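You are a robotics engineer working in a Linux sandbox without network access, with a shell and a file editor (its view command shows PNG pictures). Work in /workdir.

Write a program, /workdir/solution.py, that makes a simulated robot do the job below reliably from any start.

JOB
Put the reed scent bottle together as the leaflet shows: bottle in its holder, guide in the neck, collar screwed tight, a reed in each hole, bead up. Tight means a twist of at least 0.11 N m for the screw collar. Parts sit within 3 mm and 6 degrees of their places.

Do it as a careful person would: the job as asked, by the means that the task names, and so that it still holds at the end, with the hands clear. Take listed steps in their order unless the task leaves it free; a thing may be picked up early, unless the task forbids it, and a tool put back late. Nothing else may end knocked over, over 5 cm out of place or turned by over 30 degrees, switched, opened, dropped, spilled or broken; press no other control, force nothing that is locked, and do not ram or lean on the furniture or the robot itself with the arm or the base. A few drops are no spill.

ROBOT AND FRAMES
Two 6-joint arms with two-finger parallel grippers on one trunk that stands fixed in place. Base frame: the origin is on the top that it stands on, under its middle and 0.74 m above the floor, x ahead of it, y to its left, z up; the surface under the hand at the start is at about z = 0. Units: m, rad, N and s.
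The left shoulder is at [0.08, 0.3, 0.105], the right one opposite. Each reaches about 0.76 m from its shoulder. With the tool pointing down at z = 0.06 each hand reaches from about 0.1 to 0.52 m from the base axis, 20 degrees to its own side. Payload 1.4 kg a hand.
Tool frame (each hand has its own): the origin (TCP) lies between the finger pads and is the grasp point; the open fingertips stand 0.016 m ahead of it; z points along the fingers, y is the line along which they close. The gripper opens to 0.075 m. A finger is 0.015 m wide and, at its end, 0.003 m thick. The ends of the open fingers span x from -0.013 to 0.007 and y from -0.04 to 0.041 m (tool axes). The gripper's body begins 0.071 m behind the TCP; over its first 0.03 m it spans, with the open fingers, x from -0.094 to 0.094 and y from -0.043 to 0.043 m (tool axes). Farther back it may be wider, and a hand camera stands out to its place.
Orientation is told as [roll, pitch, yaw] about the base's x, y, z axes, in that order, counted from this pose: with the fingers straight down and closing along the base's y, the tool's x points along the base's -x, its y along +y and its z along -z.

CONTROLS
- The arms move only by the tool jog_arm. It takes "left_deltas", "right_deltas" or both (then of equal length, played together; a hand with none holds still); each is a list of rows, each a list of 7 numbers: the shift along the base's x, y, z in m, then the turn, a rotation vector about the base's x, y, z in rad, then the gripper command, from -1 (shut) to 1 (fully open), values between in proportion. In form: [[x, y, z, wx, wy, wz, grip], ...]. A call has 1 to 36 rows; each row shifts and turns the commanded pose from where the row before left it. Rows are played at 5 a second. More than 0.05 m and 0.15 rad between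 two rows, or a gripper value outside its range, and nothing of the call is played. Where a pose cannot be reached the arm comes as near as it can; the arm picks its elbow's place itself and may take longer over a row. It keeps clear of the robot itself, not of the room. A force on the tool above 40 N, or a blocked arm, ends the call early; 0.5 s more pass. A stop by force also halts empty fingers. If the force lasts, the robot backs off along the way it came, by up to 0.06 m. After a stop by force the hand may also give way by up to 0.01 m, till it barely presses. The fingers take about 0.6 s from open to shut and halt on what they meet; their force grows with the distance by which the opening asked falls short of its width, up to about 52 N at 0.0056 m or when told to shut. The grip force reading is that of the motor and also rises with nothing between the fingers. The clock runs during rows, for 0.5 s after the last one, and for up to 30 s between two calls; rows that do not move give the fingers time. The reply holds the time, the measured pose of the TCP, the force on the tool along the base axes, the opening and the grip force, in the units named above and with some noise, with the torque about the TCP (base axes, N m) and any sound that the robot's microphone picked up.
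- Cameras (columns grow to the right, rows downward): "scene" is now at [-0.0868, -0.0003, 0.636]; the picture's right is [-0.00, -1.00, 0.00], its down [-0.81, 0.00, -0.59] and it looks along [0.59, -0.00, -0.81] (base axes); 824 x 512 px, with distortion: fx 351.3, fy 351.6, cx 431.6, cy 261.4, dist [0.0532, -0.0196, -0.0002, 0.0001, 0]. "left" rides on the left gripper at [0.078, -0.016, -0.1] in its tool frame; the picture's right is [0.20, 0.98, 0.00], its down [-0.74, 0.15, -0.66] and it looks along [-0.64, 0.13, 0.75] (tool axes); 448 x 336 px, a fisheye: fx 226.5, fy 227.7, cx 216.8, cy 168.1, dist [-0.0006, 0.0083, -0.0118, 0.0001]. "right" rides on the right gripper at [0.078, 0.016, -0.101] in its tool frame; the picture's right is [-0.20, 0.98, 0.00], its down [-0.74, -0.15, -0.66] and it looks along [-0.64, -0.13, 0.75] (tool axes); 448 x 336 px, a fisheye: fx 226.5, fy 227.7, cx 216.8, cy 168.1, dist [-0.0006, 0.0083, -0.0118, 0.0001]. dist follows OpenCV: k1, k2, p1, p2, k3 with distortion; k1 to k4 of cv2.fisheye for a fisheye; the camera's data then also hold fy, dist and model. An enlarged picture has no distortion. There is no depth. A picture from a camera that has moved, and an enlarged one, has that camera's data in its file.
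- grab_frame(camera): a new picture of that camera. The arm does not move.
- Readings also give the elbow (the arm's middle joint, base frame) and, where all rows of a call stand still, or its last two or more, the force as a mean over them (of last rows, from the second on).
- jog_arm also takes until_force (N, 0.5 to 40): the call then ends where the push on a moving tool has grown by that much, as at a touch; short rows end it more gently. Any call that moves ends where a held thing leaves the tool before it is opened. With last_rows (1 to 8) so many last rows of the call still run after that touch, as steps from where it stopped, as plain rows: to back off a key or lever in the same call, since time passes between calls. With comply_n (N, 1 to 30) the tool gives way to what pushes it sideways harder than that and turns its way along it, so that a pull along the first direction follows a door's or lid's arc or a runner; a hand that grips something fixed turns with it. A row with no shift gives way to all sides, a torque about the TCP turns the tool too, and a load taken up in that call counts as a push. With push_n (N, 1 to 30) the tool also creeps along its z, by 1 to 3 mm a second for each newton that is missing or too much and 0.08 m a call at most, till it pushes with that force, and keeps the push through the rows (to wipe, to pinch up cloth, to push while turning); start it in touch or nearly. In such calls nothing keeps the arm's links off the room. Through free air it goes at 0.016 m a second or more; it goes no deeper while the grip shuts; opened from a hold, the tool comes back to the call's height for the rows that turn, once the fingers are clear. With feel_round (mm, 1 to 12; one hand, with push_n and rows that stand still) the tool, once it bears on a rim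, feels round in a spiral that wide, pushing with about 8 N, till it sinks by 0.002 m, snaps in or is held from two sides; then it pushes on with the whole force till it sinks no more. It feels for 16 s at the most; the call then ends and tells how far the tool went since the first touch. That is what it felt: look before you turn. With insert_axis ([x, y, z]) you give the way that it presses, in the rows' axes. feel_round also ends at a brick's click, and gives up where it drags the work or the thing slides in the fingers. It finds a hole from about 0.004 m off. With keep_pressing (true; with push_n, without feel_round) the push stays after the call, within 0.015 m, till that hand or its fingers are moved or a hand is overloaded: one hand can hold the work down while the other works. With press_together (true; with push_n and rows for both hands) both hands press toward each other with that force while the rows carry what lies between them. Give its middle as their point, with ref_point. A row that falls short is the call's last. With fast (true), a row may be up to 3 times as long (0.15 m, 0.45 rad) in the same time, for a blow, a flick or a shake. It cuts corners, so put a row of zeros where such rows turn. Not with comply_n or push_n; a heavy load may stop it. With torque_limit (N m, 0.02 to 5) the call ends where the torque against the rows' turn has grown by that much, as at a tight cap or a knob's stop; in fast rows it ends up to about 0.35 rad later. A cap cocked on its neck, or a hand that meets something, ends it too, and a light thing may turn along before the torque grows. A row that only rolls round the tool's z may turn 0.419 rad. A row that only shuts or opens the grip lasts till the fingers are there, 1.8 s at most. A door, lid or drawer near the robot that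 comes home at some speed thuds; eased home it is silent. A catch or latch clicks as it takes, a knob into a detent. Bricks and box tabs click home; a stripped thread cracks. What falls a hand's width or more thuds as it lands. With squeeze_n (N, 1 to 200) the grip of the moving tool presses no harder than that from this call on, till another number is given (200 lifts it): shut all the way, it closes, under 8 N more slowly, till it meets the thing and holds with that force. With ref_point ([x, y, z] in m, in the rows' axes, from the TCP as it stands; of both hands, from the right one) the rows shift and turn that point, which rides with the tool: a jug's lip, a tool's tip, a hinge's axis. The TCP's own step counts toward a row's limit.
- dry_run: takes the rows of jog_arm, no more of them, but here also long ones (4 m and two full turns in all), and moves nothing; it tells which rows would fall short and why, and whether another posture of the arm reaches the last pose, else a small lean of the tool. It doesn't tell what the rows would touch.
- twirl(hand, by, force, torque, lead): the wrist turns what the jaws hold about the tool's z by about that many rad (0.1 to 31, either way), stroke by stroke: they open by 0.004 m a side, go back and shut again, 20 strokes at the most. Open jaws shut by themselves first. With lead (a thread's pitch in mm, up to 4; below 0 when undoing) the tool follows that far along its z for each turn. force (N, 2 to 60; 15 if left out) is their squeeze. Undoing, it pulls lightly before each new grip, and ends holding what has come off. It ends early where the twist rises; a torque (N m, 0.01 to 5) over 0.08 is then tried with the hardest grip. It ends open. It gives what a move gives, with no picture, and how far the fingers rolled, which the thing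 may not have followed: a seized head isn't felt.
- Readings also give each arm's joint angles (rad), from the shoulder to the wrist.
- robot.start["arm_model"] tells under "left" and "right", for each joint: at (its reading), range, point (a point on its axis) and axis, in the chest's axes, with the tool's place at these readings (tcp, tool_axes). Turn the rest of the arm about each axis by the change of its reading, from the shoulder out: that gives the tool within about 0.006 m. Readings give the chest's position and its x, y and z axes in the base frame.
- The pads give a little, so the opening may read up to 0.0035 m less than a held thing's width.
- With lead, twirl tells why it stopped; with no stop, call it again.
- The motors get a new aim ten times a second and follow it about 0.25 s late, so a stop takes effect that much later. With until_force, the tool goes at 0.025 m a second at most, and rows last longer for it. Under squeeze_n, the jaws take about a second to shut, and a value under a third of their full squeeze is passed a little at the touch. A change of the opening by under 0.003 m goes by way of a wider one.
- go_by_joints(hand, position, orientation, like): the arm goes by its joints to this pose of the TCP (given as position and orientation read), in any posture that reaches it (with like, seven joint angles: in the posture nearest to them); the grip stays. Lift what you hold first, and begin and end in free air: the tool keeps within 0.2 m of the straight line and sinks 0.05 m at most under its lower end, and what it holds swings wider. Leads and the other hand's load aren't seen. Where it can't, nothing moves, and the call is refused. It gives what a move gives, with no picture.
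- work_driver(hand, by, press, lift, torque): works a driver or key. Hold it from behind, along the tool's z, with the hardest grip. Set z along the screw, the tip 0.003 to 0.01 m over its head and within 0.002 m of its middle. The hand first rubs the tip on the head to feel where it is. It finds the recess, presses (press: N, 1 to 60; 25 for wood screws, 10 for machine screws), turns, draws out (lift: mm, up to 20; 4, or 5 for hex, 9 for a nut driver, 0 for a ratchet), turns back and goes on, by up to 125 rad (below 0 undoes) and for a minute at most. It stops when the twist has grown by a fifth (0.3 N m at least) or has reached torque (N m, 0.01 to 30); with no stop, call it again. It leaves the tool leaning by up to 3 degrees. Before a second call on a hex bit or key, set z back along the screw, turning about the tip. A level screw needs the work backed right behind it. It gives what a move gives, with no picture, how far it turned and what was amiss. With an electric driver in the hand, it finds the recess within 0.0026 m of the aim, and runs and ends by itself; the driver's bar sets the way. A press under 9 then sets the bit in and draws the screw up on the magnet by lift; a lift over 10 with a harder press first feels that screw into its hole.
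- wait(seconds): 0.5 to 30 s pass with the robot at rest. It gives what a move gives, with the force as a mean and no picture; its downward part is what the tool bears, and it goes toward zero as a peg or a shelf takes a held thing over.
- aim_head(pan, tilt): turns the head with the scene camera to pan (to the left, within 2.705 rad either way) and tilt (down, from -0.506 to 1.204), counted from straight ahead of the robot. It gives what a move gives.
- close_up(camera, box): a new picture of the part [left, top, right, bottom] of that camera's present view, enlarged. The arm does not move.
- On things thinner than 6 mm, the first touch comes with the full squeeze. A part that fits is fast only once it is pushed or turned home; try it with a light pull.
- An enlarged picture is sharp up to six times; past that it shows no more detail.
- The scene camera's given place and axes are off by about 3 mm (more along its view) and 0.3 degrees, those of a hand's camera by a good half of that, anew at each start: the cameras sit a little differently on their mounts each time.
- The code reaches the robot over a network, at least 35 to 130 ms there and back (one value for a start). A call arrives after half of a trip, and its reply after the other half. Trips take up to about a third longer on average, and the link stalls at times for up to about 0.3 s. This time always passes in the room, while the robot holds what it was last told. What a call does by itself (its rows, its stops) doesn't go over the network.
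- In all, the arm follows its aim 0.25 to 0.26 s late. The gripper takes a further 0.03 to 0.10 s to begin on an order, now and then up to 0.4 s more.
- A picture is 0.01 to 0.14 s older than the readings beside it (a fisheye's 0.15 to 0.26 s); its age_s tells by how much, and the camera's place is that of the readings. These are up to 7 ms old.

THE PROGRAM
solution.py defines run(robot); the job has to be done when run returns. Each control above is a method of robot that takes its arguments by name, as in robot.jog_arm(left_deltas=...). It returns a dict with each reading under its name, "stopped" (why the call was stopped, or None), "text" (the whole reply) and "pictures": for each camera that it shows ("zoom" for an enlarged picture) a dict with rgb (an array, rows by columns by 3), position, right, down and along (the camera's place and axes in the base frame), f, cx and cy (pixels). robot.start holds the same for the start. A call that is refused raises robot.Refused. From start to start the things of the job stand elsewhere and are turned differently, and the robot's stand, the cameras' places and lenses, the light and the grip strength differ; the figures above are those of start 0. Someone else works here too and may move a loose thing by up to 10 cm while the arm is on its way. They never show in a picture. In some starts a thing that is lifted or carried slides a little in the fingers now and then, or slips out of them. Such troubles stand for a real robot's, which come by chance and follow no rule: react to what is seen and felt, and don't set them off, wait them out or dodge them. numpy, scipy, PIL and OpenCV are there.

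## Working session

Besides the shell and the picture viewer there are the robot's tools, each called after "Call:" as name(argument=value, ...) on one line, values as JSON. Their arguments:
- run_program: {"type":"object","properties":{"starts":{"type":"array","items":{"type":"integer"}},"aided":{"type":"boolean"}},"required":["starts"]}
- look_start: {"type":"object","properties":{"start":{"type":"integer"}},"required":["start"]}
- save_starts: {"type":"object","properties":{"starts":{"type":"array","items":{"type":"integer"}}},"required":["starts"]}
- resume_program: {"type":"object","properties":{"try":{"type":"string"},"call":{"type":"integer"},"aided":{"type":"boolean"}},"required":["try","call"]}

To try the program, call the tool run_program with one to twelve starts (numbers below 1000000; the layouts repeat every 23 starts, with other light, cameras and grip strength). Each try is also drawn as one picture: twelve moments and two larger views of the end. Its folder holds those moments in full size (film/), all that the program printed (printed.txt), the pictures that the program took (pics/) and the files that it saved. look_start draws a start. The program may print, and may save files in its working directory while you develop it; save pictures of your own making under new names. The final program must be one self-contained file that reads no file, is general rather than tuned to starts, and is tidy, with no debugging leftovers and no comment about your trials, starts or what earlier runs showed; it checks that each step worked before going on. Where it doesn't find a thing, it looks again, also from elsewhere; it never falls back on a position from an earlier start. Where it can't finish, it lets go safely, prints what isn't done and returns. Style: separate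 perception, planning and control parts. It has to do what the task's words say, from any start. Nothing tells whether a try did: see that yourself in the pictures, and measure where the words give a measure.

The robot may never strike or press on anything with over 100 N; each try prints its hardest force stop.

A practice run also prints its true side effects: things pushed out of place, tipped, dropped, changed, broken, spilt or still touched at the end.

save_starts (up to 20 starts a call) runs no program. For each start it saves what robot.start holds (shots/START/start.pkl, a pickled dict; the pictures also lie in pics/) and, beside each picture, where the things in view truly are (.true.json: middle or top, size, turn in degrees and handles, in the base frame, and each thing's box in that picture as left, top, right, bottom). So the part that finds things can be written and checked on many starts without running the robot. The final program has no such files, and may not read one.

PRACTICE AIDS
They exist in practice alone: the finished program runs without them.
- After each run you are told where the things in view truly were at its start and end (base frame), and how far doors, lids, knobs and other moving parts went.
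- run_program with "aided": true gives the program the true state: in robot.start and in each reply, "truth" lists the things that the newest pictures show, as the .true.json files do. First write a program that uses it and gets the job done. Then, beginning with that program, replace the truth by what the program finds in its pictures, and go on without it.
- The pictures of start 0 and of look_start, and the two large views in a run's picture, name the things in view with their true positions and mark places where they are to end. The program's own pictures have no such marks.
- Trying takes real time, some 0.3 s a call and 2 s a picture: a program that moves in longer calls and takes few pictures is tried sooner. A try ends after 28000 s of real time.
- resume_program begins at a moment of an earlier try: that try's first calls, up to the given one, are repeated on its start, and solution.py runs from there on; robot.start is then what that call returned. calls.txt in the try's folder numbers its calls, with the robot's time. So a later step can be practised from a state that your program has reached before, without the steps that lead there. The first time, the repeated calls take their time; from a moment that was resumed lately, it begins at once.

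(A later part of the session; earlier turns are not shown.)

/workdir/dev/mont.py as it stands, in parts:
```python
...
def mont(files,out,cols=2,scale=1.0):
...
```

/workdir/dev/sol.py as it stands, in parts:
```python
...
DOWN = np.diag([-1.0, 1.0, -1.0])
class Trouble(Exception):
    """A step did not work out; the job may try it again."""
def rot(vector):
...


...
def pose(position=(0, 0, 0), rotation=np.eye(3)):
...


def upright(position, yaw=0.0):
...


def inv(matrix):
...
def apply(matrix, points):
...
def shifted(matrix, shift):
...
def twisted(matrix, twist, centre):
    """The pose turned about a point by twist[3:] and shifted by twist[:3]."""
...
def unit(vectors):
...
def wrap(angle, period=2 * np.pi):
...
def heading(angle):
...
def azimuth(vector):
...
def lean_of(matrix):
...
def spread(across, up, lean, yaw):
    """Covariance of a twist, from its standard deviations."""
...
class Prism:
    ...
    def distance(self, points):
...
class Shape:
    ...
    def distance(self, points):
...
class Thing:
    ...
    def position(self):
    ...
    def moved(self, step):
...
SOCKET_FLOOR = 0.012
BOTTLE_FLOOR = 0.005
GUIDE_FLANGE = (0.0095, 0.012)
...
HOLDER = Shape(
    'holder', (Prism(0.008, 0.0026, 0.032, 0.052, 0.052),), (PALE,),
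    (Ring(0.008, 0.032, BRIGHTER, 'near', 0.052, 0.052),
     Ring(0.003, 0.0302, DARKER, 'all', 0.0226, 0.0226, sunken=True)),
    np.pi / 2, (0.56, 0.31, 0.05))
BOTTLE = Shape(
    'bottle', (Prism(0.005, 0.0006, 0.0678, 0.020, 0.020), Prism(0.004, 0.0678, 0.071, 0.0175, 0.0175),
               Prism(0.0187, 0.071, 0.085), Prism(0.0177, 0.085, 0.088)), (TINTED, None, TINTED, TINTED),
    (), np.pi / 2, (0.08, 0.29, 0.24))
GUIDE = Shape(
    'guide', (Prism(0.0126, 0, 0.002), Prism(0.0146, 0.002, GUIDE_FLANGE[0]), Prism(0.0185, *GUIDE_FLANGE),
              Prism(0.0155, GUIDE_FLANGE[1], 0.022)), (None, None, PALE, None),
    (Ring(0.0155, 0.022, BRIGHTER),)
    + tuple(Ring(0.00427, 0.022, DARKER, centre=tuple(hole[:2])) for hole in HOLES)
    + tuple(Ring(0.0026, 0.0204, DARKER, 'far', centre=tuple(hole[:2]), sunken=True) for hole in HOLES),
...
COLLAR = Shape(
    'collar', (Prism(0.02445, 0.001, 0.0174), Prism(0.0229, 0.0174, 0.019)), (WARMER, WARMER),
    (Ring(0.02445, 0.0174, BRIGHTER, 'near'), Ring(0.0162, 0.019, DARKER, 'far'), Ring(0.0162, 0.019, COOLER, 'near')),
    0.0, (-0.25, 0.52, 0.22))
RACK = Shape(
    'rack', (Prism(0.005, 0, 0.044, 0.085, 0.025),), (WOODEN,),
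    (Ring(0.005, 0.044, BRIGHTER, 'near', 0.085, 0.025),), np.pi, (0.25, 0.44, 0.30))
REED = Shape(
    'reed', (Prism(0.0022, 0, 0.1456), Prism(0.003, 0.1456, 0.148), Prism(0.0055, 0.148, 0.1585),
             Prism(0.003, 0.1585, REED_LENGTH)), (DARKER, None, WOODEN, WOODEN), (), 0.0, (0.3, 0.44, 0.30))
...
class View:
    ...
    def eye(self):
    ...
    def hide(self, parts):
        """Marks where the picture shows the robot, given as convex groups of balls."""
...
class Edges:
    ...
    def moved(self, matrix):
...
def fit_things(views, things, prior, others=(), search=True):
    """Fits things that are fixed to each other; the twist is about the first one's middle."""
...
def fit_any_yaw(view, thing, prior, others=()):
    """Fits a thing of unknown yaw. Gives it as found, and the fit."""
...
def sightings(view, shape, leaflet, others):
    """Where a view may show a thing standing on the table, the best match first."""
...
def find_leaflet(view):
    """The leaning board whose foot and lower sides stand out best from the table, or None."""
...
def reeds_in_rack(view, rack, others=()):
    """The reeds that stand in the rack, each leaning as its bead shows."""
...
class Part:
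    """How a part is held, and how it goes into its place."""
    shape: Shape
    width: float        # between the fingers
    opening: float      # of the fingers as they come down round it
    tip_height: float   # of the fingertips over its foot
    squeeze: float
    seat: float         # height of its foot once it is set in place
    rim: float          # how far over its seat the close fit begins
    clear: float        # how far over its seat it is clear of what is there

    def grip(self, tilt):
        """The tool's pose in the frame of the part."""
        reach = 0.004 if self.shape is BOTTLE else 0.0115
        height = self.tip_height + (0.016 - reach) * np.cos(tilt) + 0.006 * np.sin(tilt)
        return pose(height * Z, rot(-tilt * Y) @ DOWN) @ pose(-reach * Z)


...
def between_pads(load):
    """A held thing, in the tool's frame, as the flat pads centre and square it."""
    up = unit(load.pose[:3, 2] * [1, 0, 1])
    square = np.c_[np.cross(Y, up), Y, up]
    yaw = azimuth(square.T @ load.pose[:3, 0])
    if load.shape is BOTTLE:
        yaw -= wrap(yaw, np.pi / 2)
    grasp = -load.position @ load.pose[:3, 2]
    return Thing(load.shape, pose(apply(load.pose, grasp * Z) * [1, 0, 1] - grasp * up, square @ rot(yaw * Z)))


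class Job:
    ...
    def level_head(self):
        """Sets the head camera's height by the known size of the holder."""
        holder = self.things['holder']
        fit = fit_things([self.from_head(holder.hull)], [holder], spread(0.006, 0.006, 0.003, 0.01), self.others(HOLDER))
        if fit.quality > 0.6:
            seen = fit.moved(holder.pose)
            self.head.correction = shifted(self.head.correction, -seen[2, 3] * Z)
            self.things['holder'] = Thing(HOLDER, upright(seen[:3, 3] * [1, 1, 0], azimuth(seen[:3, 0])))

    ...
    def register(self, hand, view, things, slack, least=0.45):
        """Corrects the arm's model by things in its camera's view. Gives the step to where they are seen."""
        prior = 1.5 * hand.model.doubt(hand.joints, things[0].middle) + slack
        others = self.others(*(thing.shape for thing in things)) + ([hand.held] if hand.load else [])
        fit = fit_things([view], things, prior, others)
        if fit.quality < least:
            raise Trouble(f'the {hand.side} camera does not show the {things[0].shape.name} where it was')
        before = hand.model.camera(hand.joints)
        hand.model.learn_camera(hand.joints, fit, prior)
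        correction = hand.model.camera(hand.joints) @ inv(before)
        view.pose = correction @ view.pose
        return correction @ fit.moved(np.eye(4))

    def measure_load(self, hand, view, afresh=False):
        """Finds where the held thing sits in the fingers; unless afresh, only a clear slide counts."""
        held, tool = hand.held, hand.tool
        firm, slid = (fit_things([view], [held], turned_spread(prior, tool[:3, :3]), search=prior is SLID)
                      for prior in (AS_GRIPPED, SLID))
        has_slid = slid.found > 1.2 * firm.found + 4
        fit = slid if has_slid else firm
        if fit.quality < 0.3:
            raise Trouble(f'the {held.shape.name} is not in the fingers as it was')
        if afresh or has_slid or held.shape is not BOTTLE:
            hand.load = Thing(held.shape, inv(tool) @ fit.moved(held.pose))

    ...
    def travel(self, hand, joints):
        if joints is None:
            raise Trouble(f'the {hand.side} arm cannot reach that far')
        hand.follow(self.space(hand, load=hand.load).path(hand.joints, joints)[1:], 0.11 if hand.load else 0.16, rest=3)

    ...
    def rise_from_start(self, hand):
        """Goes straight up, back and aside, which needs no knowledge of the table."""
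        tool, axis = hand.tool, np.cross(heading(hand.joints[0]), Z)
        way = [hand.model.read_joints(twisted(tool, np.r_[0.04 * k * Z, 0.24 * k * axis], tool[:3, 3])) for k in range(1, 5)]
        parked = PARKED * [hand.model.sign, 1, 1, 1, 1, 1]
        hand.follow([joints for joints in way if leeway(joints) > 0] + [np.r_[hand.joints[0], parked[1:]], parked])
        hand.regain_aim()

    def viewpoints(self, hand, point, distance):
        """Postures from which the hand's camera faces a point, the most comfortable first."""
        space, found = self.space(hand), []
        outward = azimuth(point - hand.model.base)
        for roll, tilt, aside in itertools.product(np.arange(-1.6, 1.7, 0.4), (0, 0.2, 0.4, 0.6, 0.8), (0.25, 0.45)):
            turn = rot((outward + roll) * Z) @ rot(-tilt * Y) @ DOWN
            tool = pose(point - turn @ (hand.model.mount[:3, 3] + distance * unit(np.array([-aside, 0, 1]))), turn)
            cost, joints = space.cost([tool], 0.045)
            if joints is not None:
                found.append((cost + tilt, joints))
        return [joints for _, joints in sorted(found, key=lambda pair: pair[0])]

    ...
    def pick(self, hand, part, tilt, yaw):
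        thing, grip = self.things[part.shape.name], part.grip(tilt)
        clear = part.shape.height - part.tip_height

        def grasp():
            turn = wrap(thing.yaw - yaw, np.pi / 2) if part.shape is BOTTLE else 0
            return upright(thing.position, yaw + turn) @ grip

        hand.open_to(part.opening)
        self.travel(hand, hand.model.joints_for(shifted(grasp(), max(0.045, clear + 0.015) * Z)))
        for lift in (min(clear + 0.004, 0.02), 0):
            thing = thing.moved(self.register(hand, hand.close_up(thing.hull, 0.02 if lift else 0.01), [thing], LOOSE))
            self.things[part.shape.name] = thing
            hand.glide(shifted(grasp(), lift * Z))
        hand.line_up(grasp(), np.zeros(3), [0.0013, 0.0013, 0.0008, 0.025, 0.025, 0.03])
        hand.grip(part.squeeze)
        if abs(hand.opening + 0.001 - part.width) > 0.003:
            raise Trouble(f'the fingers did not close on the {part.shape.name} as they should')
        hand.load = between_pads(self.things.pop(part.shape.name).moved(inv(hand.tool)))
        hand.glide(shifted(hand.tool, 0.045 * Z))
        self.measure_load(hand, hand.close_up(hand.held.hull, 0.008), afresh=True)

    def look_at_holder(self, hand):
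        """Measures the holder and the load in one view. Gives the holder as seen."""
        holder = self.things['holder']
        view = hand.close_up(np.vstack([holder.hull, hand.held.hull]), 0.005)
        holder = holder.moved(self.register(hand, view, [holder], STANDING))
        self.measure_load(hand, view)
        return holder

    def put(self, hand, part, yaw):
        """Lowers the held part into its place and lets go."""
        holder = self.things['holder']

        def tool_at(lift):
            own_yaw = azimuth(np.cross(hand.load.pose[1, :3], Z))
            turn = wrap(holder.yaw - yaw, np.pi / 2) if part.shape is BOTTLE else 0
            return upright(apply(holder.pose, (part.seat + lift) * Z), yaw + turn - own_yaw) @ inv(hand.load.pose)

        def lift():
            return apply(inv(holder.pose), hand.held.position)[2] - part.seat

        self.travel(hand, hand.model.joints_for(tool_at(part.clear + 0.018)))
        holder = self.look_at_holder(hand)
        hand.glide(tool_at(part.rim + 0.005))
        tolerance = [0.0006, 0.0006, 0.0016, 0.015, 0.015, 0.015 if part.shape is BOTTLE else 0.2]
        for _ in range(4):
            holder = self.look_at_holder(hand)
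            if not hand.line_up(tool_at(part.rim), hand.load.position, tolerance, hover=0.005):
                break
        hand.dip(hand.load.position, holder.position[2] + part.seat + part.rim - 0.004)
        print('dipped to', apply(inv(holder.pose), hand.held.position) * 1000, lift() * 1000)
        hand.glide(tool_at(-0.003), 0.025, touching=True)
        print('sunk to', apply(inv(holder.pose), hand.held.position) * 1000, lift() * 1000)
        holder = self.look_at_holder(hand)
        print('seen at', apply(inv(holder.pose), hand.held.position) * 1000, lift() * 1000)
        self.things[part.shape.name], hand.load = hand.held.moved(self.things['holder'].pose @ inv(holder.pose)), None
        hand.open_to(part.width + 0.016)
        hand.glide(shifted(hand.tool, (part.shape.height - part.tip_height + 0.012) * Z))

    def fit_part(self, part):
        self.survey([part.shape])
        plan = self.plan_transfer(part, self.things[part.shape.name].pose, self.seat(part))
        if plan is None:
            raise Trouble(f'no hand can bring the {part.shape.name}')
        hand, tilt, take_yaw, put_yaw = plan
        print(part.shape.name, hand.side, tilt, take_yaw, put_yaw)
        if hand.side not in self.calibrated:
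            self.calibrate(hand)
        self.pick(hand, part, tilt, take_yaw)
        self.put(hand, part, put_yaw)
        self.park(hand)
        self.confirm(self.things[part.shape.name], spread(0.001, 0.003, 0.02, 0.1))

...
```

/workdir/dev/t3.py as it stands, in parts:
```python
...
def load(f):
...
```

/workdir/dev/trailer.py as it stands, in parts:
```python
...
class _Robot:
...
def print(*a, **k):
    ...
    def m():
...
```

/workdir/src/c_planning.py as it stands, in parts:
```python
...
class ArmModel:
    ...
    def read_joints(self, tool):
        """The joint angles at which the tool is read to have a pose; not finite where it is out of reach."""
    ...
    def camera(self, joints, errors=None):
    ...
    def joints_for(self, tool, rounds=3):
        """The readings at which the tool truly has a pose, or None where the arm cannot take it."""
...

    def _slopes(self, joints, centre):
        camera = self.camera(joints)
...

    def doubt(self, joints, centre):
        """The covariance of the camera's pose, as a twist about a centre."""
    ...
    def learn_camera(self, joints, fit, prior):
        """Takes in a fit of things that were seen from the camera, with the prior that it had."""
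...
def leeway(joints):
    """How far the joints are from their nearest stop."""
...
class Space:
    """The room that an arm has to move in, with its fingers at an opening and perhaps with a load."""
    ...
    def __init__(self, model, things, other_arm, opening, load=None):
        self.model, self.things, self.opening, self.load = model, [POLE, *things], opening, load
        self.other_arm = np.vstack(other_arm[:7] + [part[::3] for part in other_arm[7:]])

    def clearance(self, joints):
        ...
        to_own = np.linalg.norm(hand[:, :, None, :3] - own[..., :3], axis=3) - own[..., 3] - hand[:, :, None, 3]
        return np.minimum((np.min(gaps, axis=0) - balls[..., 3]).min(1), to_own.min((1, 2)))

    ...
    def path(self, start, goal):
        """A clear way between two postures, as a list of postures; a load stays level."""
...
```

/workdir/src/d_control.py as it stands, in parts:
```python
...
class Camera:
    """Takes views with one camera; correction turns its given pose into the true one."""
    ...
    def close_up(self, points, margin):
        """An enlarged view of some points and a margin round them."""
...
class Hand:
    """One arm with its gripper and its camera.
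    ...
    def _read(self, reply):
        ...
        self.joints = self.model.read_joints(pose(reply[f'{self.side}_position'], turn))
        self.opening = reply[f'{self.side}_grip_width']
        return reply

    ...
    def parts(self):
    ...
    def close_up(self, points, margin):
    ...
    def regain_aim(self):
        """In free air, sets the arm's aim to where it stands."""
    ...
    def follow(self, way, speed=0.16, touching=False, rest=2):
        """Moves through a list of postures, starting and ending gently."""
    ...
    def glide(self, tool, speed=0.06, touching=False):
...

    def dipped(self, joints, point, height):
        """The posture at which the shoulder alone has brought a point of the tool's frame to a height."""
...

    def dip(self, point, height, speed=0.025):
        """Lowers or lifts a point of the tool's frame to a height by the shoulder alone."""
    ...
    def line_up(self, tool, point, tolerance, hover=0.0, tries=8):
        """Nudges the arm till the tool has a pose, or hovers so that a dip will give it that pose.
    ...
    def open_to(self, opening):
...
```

```bash
cd /workdir && cp src/e_job.py dev/e_job_old.py && cat > src/e_job.py <<'E'


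# =============================================================================
# The job
# =============================================================================

@dataclass(frozen=True)
class Part:
    """How a part is held, and how it goes into its place."""
    shape: Shape
    width: float        # between the fingers
    opening: float      # of the fingers as they come down round it
    tip_height: float   # of the fingertips over its foot
    squeeze: float
    seat: float         # height of its foot once it is set in place
    rim: float          # how far over its seat the close fit begins
    clear: float        # how far over its seat it is clear of what is there

    def grip(self, tilt):
        """The tool's pose in the frame of the part."""
        reach = {BOTTLE: 0.004, REED: 0.008}.get(self.shape, 0.0115)
        height = self.tip_height + (0.016 - reach) * np.cos(tilt) + 0.006 * np.sin(tilt)
        return pose(height * Z, rot(-tilt * Y) @ DOWN) @ pose(-reach * Z)


NECK_TOP = SOCKET_FLOOR + BOTTLE.height
THREAD_PITCH = 0.003
THREAD_TURN = 4 * np.pi     # from the collar's seat till it is tight
THREAD_DEPTH = THREAD_PITCH * THREAD_TURN / (2 * np.pi)
TIGHT = 0.24                # N m, well over the twist that is asked for
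THE_BOTTLE = Part(BOTTLE, 0.050, 0.075, 0.040, 45, SOCKET_FLOOR, 0.018, 0.020)
THE_GUIDE = Part(GUIDE, 0.031, 0.052, 0.014, 20, NECK_TOP - GUIDE_FLANGE[0], 0.008, 0.0095)
THE_COLLAR = Part(COLLAR, 0.049, 0.068, 0.005, 25, NECK_TOP - 0.0055, 0.007, 0.018)
A_REED = Part(REED, 0.011, 0.028, 0.1455, 8, SOCKET_FLOOR + BOTTLE_FLOOR, 0.0955, 0.0955)
PARTS = (THE_BOTTLE, THE_GUIDE, THE_COLLAR)

PARKED = np.array([1.1, -0.5, 1.7, 1.2, 0, 0])
HEAD_AIM = dict(pan=0.0, tilt=1.0)
TRIES = 5

# How far things may lie from where they are believed to be.
FIXED = spread(0.0002, 0.0002, 0.001, 0.001)
STANDING = spread(0.001, 0.0002, 0.001, 0.01)
LOOSE = spread(0.004, 0.0007, 0.004, 0.08)
SEATED = spread(0.0005, 0.003, 0.02, 0.03)
AS_GRIPPED = np.diag(np.square([0.0005, 0.0006, 0.0005, 0.005, 0.006, 0.008]))
SLID = np.diag(np.square([0.004, 0.0006, 0.004, 0.005, 0.1, 0.008]))


def turned_spread(covariance, rotation):
    both = np.kron(np.eye(2), rotation)
    return both @ covariance @ both.T


def between_pads(load):
    """A held thing, in the tool's frame, as the flat pads centre and square it."""
    up = unit(load.pose[:3, 2] * [1, 0, 1])
    square = np.c_[np.cross(Y, up), Y, up]
    yaw = azimuth(square.T @ load.pose[:3, 0])
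    if load.shape is BOTTLE:
        yaw -= wrap(yaw, np.pi / 2)
    grasp = -load.position @ load.pose[:3, 2]
    return Thing(load.shape, pose(apply(load.pose, grasp * Z) * [1, 0, 1] - grasp * up, square @ rot(yaw * Z)))


def tool_holding(load, position, yaw):
    """The tool's pose, turned to a yaw, at which its load stands upright at a position."""
    own_yaw = azimuth(np.cross(load.pose[1, :3], Z))
    return upright(position, yaw - own_yaw) @ inv(load.pose)


class Job:
    def __init__(self, robot):
        self.robot = robot
        self.head = Camera(robot, 'scene')
        self.hands = [Hand(robot, 'left'), Hand(robot, 'right')]
        self.things = {}        # by shape name, where each was last seen
        self.assembled = []     # the shapes that are in place
        self.reeds = []         # those still to be fetched
        self.placed = {}        # the reeds in the guide, by the number of their hole
        self.calibrated = set()
        self.turn_left = THREAD_TURN

    # ---- Looking ------------------------------------------------------------

    def others(self, *left_out):
        things = [*self.things.values(), *self.reeds, *self.placed.values()]
        return [thing for thing in things if not any(thing is out or thing.shape is out for out in left_out)]

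    def from_head(self, points=None, margin=0.02):
        view = self.head.wide() if points is None else self.head.close_up(points, margin)
        return view.hide([part for hand in self.hands for part in hand.parts()])

    def find(self, shape, wide):
        """Looks for a thing on the table in a wide view, and measures it in an enlarged one."""
        self.things.pop(shape.name, None)
        others = [] if shape is HOLDER else self.others(REED)
        for thing in sightings(wide, shape, self.things.get('leaflet'), others):
            seen, fit = fit_any_yaw(self.from_head(thing.hull), thing, spread(0.002, 0.0003, 0.002, 0.1), others)
            if fit.quality > 0.55:
                self.things[shape.name] = seen
                return True
        return False

    def survey(self, shapes):
        """Finds things on the table, if need be with the head aimed and the arms parked elsewhere."""
        looks = [(None, HEAD_AIM)] + [(swing, dict(pan=pan, tilt=tilt)) for swing, pan, tilt in (
            (None, 0.6, 1.1), (None, -0.6, 1.1), (2.0, 0.0, 1.0), (0.2, 0.9, 1.1), (None, -0.9, 1.1))]
        for swing, aim in looks:
            for hand in self.hands if swing else ():
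                self.park(hand, swing)
            if aim is not HEAD_AIM:
                self.robot.aim_head(**aim)
            wide = self.from_head()
            shapes = [shape for shape in shapes if not self.find(shape, wide)]
            if not shapes:
                break
        if aim is not HEAD_AIM:
            self.robot.aim_head(**HEAD_AIM)
            self.head.wide()
            for hand in self.hands:
                self.park(hand)
        if shapes:
            raise Trouble(f'the {shapes[0].name} is not to be seen')

    def level_head(self):
        """Sets the head camera's height by the known size of the holder."""
        holder = self.things['holder']
        fit = fit_things([self.from_head(holder.hull)], [holder], spread(0.006, 0.006, 0.003, 0.01))
        if fit.quality > 0.6:
            seen = fit.moved(holder.pose)
            self.head.correction = shifted(self.head.correction, -seen[2, 3] * Z)
            self.things['holder'] = Thing(HOLDER, upright(seen[:3, 3] * [1, 1, 0], azimuth(seen[:3, 0])))

    def first_survey(self):
        self.robot.aim_head(**HEAD_AIM)
        leaflet = find_leaflet(self.from_head())
        if leaflet is not None:
            self.things['leaflet'] = leaflet
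        self.survey([HOLDER])
        self.level_head()
        self.survey([RACK, BOTTLE, GUIDE, COLLAR])
        self.count_reeds()

    def count_reeds(self):
        rack = self.things['rack']
        view = self.from_head(np.vstack([rack.hull, rack.hull + 0.125 * Z]), 0.01)
        self.reeds = reeds_in_rack(view, rack)

    def follow_holder(self):
        """Finds the holder again; what is in it goes along."""
        before = self.things['holder']
        fit = fit_things([self.from_head(before.hull)], [before], LOOSE, self.others(HOLDER))
        if fit.quality > 0.7:
            self.things['holder'] = Thing(HOLDER, fit.moved(before.pose))
        else:
            try:
                self.survey([HOLDER])
            finally:
                self.things.setdefault('holder', before)
        after = self.things['holder']
        after.pose = upright(after.position * [1, 1, 0], before.yaw + wrap(after.yaw - before.yaw, np.pi / 2))
        step = after.pose @ inv(before.pose)
        self.things.update({shape.name: self.things[shape.name].moved(step) for shape in self.assembled})
        self.placed = {hole: reed.moved(step) for hole, reed in self.placed.items()}

    def height_in_place(self, shape, height):
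        """Measures from the head a part that should be in the holder. Gives how far over a height it sits."""
        thing = Thing(shape, self.things['holder'].pose @ pose(height * Z))
        view, others = self.from_head(thing.hull, 0.015), self.others(shape)
        if shape is GUIDE:
            thing, fit = fit_any_yaw(view, thing, SEATED, others)
        else:
            fit = fit_things([view], [thing], SEATED, others)
            thing = Thing(shape, fit.moved(thing.pose))
        if fit.quality < 0.6:
            return np.inf
        self.things[shape.name] = thing
        return abs(thing.position[2] - height) + 0.02 * lean_of(thing.pose)

    def register(self, hand, view, things, slack, least=0.45):
        """Corrects the arm's model by things in its camera's view. Gives the step to where they are seen."""
        prior = 1.5 * hand.model.doubt(hand.joints, things[0].middle) + slack
        others = self.others(*(thing.shape for thing in things)) + ([hand.held] if hand.load else [])
        fit = fit_things([view], things, prior, others)
        if fit.quality < least:
            raise Trouble(f'the {hand.side} camera does not show the {things[0].shape.name} where it was')
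        before = hand.model.camera(hand.joints)
        hand.model.learn_camera(hand.joints, fit, prior)
        correction = hand.model.camera(hand.joints) @ inv(before)
        view.pose = correction @ view.pose
        return correction @ fit.moved(np.eye(4))

    def measure_load(self, hand, view, afresh=False):
        """Finds where the held thing sits in the fingers; of the glass, only a clear slide counts later on."""
        held, tool = hand.held, hand.tool
        firm = fit_things([view], [held], turned_spread(AS_GRIPPED, tool[:3, :3]), search=False)
        slid = fit_things([view], [held], turned_spread(SLID, tool[:3, :3]))
        has_slid = slid.found > 1.2 * firm.found + 4
        fit = slid if has_slid else firm
        if fit.quality < 0.3:
            raise Trouble(f'the {held.shape.name} is not in the fingers as it was')
        if afresh or has_slid or held.shape is not BOTTLE:
            hand.load = Thing(held.shape, inv(tool) @ fit.moved(held.pose))

    def look_at_holder(self, hand):
        """Measures the holder and the load in one view. Gives the holder as seen."""
        holder = self.things['holder']
        view = hand.close_up(np.vstack([holder.hull, hand.held.hull]), 0.005)
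        holder = holder.moved(self.register(hand, view, [holder], STANDING))
        self.measure_load(hand, view)
        return holder

    # ---- Moving -------------------------------------------------------------

    def other_hand(self, hand):
        return self.hands[hand is self.hands[0]]

    def space(self, hand, opening=None, load=None, without=(), other_arm=None):
        other_arm = self.other_hand(hand).parts() if other_arm is None else other_arm
        return Space(hand.model, self.others(*without), other_arm, hand.opening if opening is None else opening, load)

    def travel(self, hand, joints):
        """Goes to a posture; over a loose bottle, wherever it may have been moved to."""
        if joints is None:
            raise Trouble(f'the {hand.side} arm cannot reach that far')
        space = self.space(hand, load=hand.load)
        if 'bottle' in self.things and BOTTLE not in self.assembled:
            space.floor = BOTTLE.height - 0.015
        hand.follow(space.path(hand.joints, joints)[1:], 0.11 if hand.load else 0.16, rest=3)

    def park(self, hand, swing=PARKED[0]):
        parked = np.r_[swing * hand.model.sign, PARKED[1:]]
        if np.abs(hand.joints - parked).max() > 0.1:
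            self.travel(hand, parked)
        hand.regain_aim()

    def rise_from_start(self, hand):
        """Goes straight up, back and aside, which needs no knowledge of the table."""
        tool, axis = hand.tool, np.cross(heading(hand.joints[0]), Z)
        way = [hand.model.read_joints(twisted(tool, np.r_[0.04 * k * Z, 0.24 * k * axis], tool[:3, 3])) for k in range(1, 5)]
        parked = PARKED * [hand.model.sign, 1, 1, 1, 1, 1]
        hand.follow([joints for joints in way if leeway(joints) > 0] + [np.r_[hand.joints[0], parked[1:]], parked])
        hand.regain_aim()

    def viewpoints(self, hand, point, distance):
        """Postures from which the hand's camera faces a point, the most comfortable first."""
        space, found = self.space(hand), []
        space.floor = 0.05
        outward = azimuth(point - hand.model.base)
        for roll, tilt, aside in itertools.product(np.arange(-1.6, 1.7, 0.4), (0, 0.2, 0.4, 0.6, 0.8), (0.25, 0.45)):
            turn = rot((outward + roll) * Z) @ rot(-tilt * Y) @ DOWN
            tool = pose(point - turn @ (hand.model.mount[:3, 3] + distance * unit(np.array([-aside, 0, 1]))), turn)
            cost, joints = space.cost([tool], 0.04)
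            if joints is not None:
                found.append((cost + tilt, joints))
        return [joints for _, joints in sorted(found, key=lambda pair: pair[0])]

    def calibrate(self, hand):
        """Learns an arm's errors from two looks at the holder, unless that is done."""
        if hand.side in self.calibrated:
            return
        holder, seen_from = self.things['holder'], []
        for joints in self.viewpoints(hand, holder.middle, 0.23) + self.viewpoints(hand, holder.middle, 0.32):
            if len(seen_from) < 2 and all(np.abs(joints - before).max() > 0.7 for before in seen_from):
                self.travel(hand, joints)
                seen_from.append(joints)
                self.register(hand, hand.close_up(holder.hull, 0.03), [holder], FIXED)
        self.calibrated.add(hand.side)

    # ---- Bottle, guide and collar ---------------------------------------------

    def best_yaw(self, space, part, place, tilt, lifts):
        """The cheapest yaw for holding a part at heights over a place, with its cost."""
        if part.shape is BOTTLE:
            yaws = azimuth(place[:3, 0]) + np.arange(4) * np.pi / 2
        else:
            yaws = azimuth(place[:3, 3] - space.model.base) + np.arange(-2.0, 2.1, 0.25)
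        return min((space.cost([upright(place[:3, 3] + lift * Z, yaw) @ part.grip(tilt) for lift in lifts], 0.002)[0], yaw)
                   for yaw in yaws)

    def grips(self, part, place, lifts, without):
        """By hand and tilt, the cost and yaw of each way to hold a part at a place."""
        found = {}
        for hand, tilt in itertools.product(self.hands, (0.0, 0.15, 0.3, 0.45, 0.6, 0.8)):
            cost, yaw = self.best_yaw(self.space(hand, part.opening, without=without), part, place, tilt, lifts)
            if cost < np.inf:
                found[hand, tilt] = cost + 0.75 * tilt, yaw
        return found

    def free_places(self, part, near):
        """Places on the table with room round them, the nearest to a point first."""
        grid = np.array([[x, y, 0] for x in np.arange(0.12, 0.43, 0.02) for y in np.arange(-0.44, 0.45, 0.02)])
        room = np.min([thing.distance(grid + 0.02 * Z) for thing in self.others(part.shape)], axis=0)
        for hand in self.hands:
            room = np.minimum(room, np.linalg.norm((grid - hand.model.base)[:, :2], axis=1) - 0.1)
        cost = np.linalg.norm((grid - near)[:, :2], axis=1) + 6 * np.maximum(0.08 - room, 0)
        return [grid[k] for k in np.argsort(cost) if room[k] > 0.05]

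    def plan_transfer(self, part):
        """How to take a part to its seat or, where one grip cannot, to a place from which another can.

        Gives the hand, the tilt, the yaws at both ends and that place, or None for the seat.
        """
        def best(first, second):
            return min(((first[key][0] + second[key][0], key) for key in first if key in second),
                       key=lambda pair: pair[0], default=(np.inf, None))

        source = self.things[part.shape.name]
        seat = self.things['holder'].pose @ pose(part.seat * Z)
        takes = self.grips(part, source.pose, (0, 0.05), [part.shape] + self.assembled * (source.position[2] > 0.005))
        puts = self.grips(part, seat, (0, part.clear + 0.02), [part.shape, *self.assembled])
        cost, key = best(takes, puts)
        if cost < np.inf:
            return *key, takes[key][1], puts[key][1], None
        for place in self.free_places(part, np.array([0.24, 0, 0]))[:24:3]:
            stops = self.grips(part, upright(place), (0, 0.05), [part.shape])
            cost, key = best(takes, stops)
            if cost + best(stops, puts)[0] < np.inf:
                return *key, takes[key][1], stops[key][1], place
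        raise Trouble(f'no hand can bring the {part.shape.name}')

    def take_hold(self, hand, part, thing):
        """Shuts the fingers on a thing that lies between them."""
        hand.grip(part.squeeze)
        if abs(hand.opening + 0.001 - part.width) > 0.003:
            raise Trouble(f'the fingers did not close on the {part.shape.name} as they should')
        hand.load = between_pads(thing.moved(inv(hand.tool)))

    def pick(self, hand, part, tilt, yaw):
        thing, grip = self.things[part.shape.name], part.grip(tilt)
        clear = part.shape.height - part.tip_height

        def grasp():
            turn = wrap(thing.yaw - yaw, np.pi / 2) if part.shape is BOTTLE else 0
            return upright(thing.position, yaw + turn) @ grip

        hand.open_to(part.opening)
        self.travel(hand, hand.model.joints_for(hand.model.raised(grasp(), max(0.045, clear + 0.015))))
        for lift in (min(clear + 0.004, 0.02), 0):
            thing = thing.moved(self.register(hand, hand.close_up(thing.hull, 0.02 if lift else 0.01), [thing], LOOSE))
            self.things[part.shape.name] = thing
            hand.glide(shifted(grasp(), lift * Z))
        hand.line_up(grasp(), np.zeros(3), [0.0012, 0.0012, 0.0007, 0.025, 0.025, 0.03])
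        self.take_hold(hand, part, thing)
        del self.things[part.shape.name]
        hand.glide(shifted(hand.tool, 0.045 * Z))
        self.measure_load(hand, hand.close_up(hand.held.hull, 0.008), afresh=True)

    def let_go(self, hand, part):
        hand.load = None
        hand.open_to(part.width + 0.016)
        hand.glide(hand.model.raised(hand.tool, part.shape.height - part.tip_height + 0.014))

    def set_down(self, hand, part, place, yaw):
        """Stands the held part on the table."""
        self.travel(hand, hand.model.joints_for(tool_holding(hand.load, place + 0.035 * Z, yaw)))
        hand.glide(tool_holding(hand.load, place + 0.008 * Z, yaw))
        hand.dip(hand.load.position, -0.006)
        self.things[part.shape.name] = Thing(part.shape, upright(hand.held.position * [1, 1, 0], hand.held.yaw))
        self.let_go(hand, part)

    def put(self, hand, part, yaw):
        """Lowers the held part into its place and lets go."""
        holder = self.things['holder']

        def tool_at(lift):
            place = apply(holder.pose, (part.seat + lift) * Z)
            if part.shape is BOTTLE:
                held_yaw = azimuth((tool_holding(hand.load, place, yaw) @ hand.load.pose)[:3, 0])
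                return tool_holding(hand.load, place, yaw + wrap(holder.yaw - held_yaw, np.pi / 2))
            return tool_holding(hand.load, place, yaw)

        self.travel(hand, hand.model.joints_for(tool_at(part.clear + 0.018)))
        holder = self.look_at_holder(hand)
        hand.glide(tool_at(part.rim + 0.005))
        tolerance = [0.0006, 0.0006, 0.0016, 0.015, 0.015, 0.015 if part.shape is BOTTLE else 0.2]
        for _ in range(4):
            holder = self.look_at_holder(hand)
            if not hand.line_up(tool_at(part.rim), hand.load.position, tolerance, hover=0.005):
                break
        hand.dip(hand.load.position, holder.position[2] + part.seat + part.rim - 0.005)
        hand.glide(tool_at(-0.003), 0.025, touching=True)
        holder = self.look_at_holder(hand)
        miss = apply(inv(holder.pose), hand.held.position) - part.seat * Z
        print('seen at', miss * 1000)
        if np.linalg.norm(miss) > 0.003:
            raise Trouble(f'the {part.shape.name} did not go home')
        self.things[part.shape.name] = hand.held.moved(self.things['holder'].pose @ inv(holder.pose))
        self.let_go(hand, part)

    def is_seated(self, part):
        return self.height_in_place(part.shape, part.seat) < 0.0022

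    def fit_part(self, part):
        """Puts the bottle, the guide or the collar in its place."""
        for _ in range(3):
            last_seen = self.things.get(part.shape.name)
            miss = np.inf
            if last_seen is None or last_seen.position[2] > 0.005:
                miss = self.height_in_place(part.shape, part.seat)
            if miss < 0.0022:
                self.assembled.append(part.shape)
                return
            if miss == np.inf:
                self.survey([part.shape])
            hand, tilt, take_yaw, put_yaw, stop = self.plan_transfer(part)
            print(part.shape.name, hand.side, tilt, take_yaw, put_yaw, stop)
            self.calibrate(hand)
            self.pick(hand, part, tilt, take_yaw)
            if stop is None:
                self.put(hand, part, put_yaw)
            else:
                self.set_down(hand, part, stop, put_yaw)
            self.park(hand)
        raise Trouble(f'the {part.shape.name} does not sit in its place')

    # ---- Screwing the collar tight ----------------------------------------------

    def plan_strokes(self):
        """The hand, its tilt and the first and last yaw of the longest clockwise stroke round the collar."""
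        place, plans = self.things['collar'].position, []
        for hand, tilt in itertools.product(self.hands, (0.0, 0.15, 0.3, 0.45)):
            space = self.space(hand, THE_COLLAR.opening, without=self.assembled)
            yaws = azimuth(place - hand.model.base) + np.arange(1.65, -1.66, -0.15)
            free = [space.cost([upright(place + lift * Z, yaw) @ THE_COLLAR.grip(tilt) for lift in (0.002, -0.006)],
                               0.008)[0] < np.inf for yaw in yaws]
            for is_free, run in itertools.groupby(zip(free, yaws), key=lambda pair: pair[0]):
                run = [yaw for _, yaw in run]
                if is_free and run[0] - run[-1] > 0.5:
                    plans.append((run[0] - run[-1] - 2 * tilt, hand, tilt, run[0], run[-1]))
        if not plans:
            raise Trouble('no hand has room to turn the collar')
        return max(plans, key=lambda plan: plan[0])[1:]

    def measure_collar(self, hand):
        """The collar as the hand's camera shows it; its height also checks how far it is still to be turned."""
        holder, collar = self.things['holder'], self.things['collar']
        view = hand.close_up(np.vstack([holder.hull, collar.hull]), 0.005)
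        step = self.register(hand, view, [holder], STANDING)
        others = [thing.moved(step) for thing in self.others(COLLAR)]
        fit = fit_things([view], [collar.moved(step)], spread(0.0006, 0.001, 0.005, 0.01), others)
        if fit.quality < 0.5:
            raise Trouble('the collar is not on the neck')
        seen = fit.moved(step @ collar.pose)
        self.things['collar'] = Thing(COLLAR, inv(step) @ seen)
        by_height = THREAD_TURN * (1 + (self.things['collar'].position[2] - THE_COLLAR.seat) / THREAD_DEPTH)
        print('turn left', self.turn_left, 'by height', by_height)
        self.turn_left = np.clip(self.turn_left, by_height - 1.6, by_height + 1.6)
        return seen[:3, 3]

    def tighten(self):
        """Screws the collar down in long strokes, then in small steps till the twist says that it is tight."""
        hand, tilt, first, last = self.plan_strokes()
        print('strokes', hand.side, tilt, first, last)
        grip, yaw = THE_COLLAR.grip(tilt), (first + last) / 2
        self.calibrate(hand)
        hand.open_to(THE_COLLAR.opening)
        self.travel(hand, hand.model.joints_for(hand.model.raised(upright(self.things['collar'].position, yaw) @ grip, 0.04)))
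        place = self.measure_collar(hand)
        hand.glide(upright(place, yaw) @ grip)
        twist, steps = 0.0, 0
        while twist < TIGHT:
            if steps > 45:
                raise Trouble('the collar does not get tight')
            start = min(first, max(last + self.turn_left + 0.6, (first + last) / 2))
            hand.swing(upright(place, yaw) @ grip, place, start - yaw)
            place, yaw = self.measure_collar(hand), start
            hand.line_up(upright(place, yaw) @ grip, np.zeros(3), [0.001, 0.001, 0.0013, 0.025, 0.025, 0.03])
            hand.grip(THE_COLLAR.squeeze)
            while twist < TIGHT and yaw - last > 0.04 and steps <= 45:
                turn = min(max(self.turn_left - 0.3, 0.05), yaw - last)
                sink = THREAD_PITCH * turn / (2 * np.pi) * Z
                hand.swing(upright(place, yaw) @ grip, place, -turn, -sink, touching=True)
                place, yaw, twist, steps = place - sink, yaw - turn, hand.torque[2], steps + 1
                self.turn_left -= turn
                print('  turned %.2f left %.2f twist %.2f' % (turn, self.turn_left, twist))
            self.things['collar'] = Thing(COLLAR, upright(self.things['collar'].position * [1, 1, 0] + place[2] * Z))
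            hand.open_to(THE_COLLAR.opening)
        hand.glide(hand.model.raised(hand.tool, 0.04))
        self.park(hand)
        self.follow_holder()
        if self.height_in_place(COLLAR, THE_COLLAR.seat - THREAD_DEPTH) > 0.0018:
            raise Trouble('the collar is stiff but not down')

    # ---- Troubles -----------------------------------------------------------

    def persist(self, step, *arguments):
        for tries_left in reversed(range(TRIES)):
            try:
                return step(*arguments)
            except Trouble as trouble:
                print(f'{trouble}' + '; trying again' * bool(tries_left))
                self.recover()
        raise Trouble(f'{TRIES} tries did not do')

    def recover(self):
        raise RuntimeError

    def run(self):
        for hand in self.hands:
            self.rise_from_start(hand)
        self.first_survey()
        for part in PARTS:
            self.persist(self.fit_part, part)
        self.persist(self.tighten)


def run(robot):
    Job(robot).run()
E
python3 - <<'E'
s=open('/workdir/src/c_planning.py').read()
s=s.replace('''    def _slopes(self, joints, centre):''','''    def raised(self, tool, lift):
        """A pose over a given one, tilted about the line of the fingers as little as the arm's reach allows."""
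        for tilt in sorted(np.arange(-0.3, 0.61, 0.1), key=abs):
            above = shifted(tool, lift * Z) @ pose(rotation=rot(-tilt * Y))
            joints = self.joints_for(above, rounds=1)
            if joints is not None and leeway(joints) > 0.06:
                return above
        raise Trouble('the arm cannot reach that high')

    def _slopes(self, joints, centre):''')
s=s.replace('''        self.other_arm = np.vstack(''','''        self.floor = 0.0    # the height that the hand has to stay over
        self.other_arm = np.vstack(''')
s=s.replace('''        return np.minimum((np.min(gaps, axis=0) - balls[..., 3]).min(1), to_own.min((1, 2)))''','''        return np.min([(np.min(gaps, axis=0) - balls[..., 3]).min(1), to_own.min((1, 2)),
                       (hand[..., 2] - hand[..., 3]).min(1) - self.floor], axis=0)''')
open('/workdir/src/c_planning.py','w').write(s)
s=open('/workdir/src/d_control.py').read()
s=s.replace('''        self.opening = reply[f'{self.side}_grip_width']
''','''        self.opening, self.torque = reply[f'{self.side}_grip_width'], reply[f'{self.side}_wrist_torque']
''')
s=s.replace('''    def dipped(self''','''    def swing(self, tool, centre, turn, shift=np.zeros(3), touching=False):
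        """Turns the tool from a pose about an upright axis, as a screw turns."""
        count = 1 + int(abs(turn) / 0.1)
        way = [self.model.joints_for(twisted(tool, np.r_[shift, turn * Z] * k / count, centre)) for k in range(1, count + 1)]
        if any(posture is None for posture in way):
            raise Trouble(f'the {self.side} arm cannot turn that far')
        self.follow(way, 0.2 if touching else 0.25, touching)

    def dipped(self''')
open('/workdir/src/d_control.py','w').write(s)
E
cat > dev/t20.py <<'E'
from t19 import *
ims=[]
for f in ('runs/014_start0/pics','runs/014_start1/pics','runs/013_start23/pics'): print(sorted(glob.glob(f+'/*zoom.png'))[:6])
d=pickle.load(open('runs/013_start23/log.pkl','rb'))
for n,v,T in d:
    if n=='reed': cv2.imwrite('/tmp/reed.png',v['rgb'][...,::-1])
mont(['/tmp/reed.png']+sorted(glob.glob('runs/014_start0/dbg/004*.jpg'))+sorted(glob.glob('runs/014_start1/dbg/*rack*.jpg'))[:1]+sorted(glob.glob('runs/014_start1/dbg/*collar*any*.jpg'))[-1:],'/tmp/m.png',2,.9)
E
python3 dev/t20.py
```

```text
['runs/014_start0/pics/009_zoom.png', 'runs/014_start0/pics/010_zoom.png', 'runs/014_start0/pics/012_zoom.png', 'runs/014_start0/pics/013_zoom.png', 'runs/014_start0/pics/014_zoom.png', 'runs/014_start0/pics/016_zoom.png']
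['runs/014_start1/pics/009_zoom.png', 'runs/014_start1/pics/010_zoom.png', 'runs/014_start1/pics/012_zoom.png', 'runs/014_start1/pics/013_zoom.png', 'runs/014_start1/pics/015_zoom.png', 'runs/014_start1/pics/016_zoom.png']
['runs/013_start23/pics/009_zoom.png', 'runs/013_start23/pics/010_zoom.png', 'runs/013_start23/pics/012_zoom.png', 'runs/013_start23/pics/013_zoom.png', 'runs/013_start23/pics/014_zoom.png', 'runs/013_start23/pics/015_zoom.png']
```

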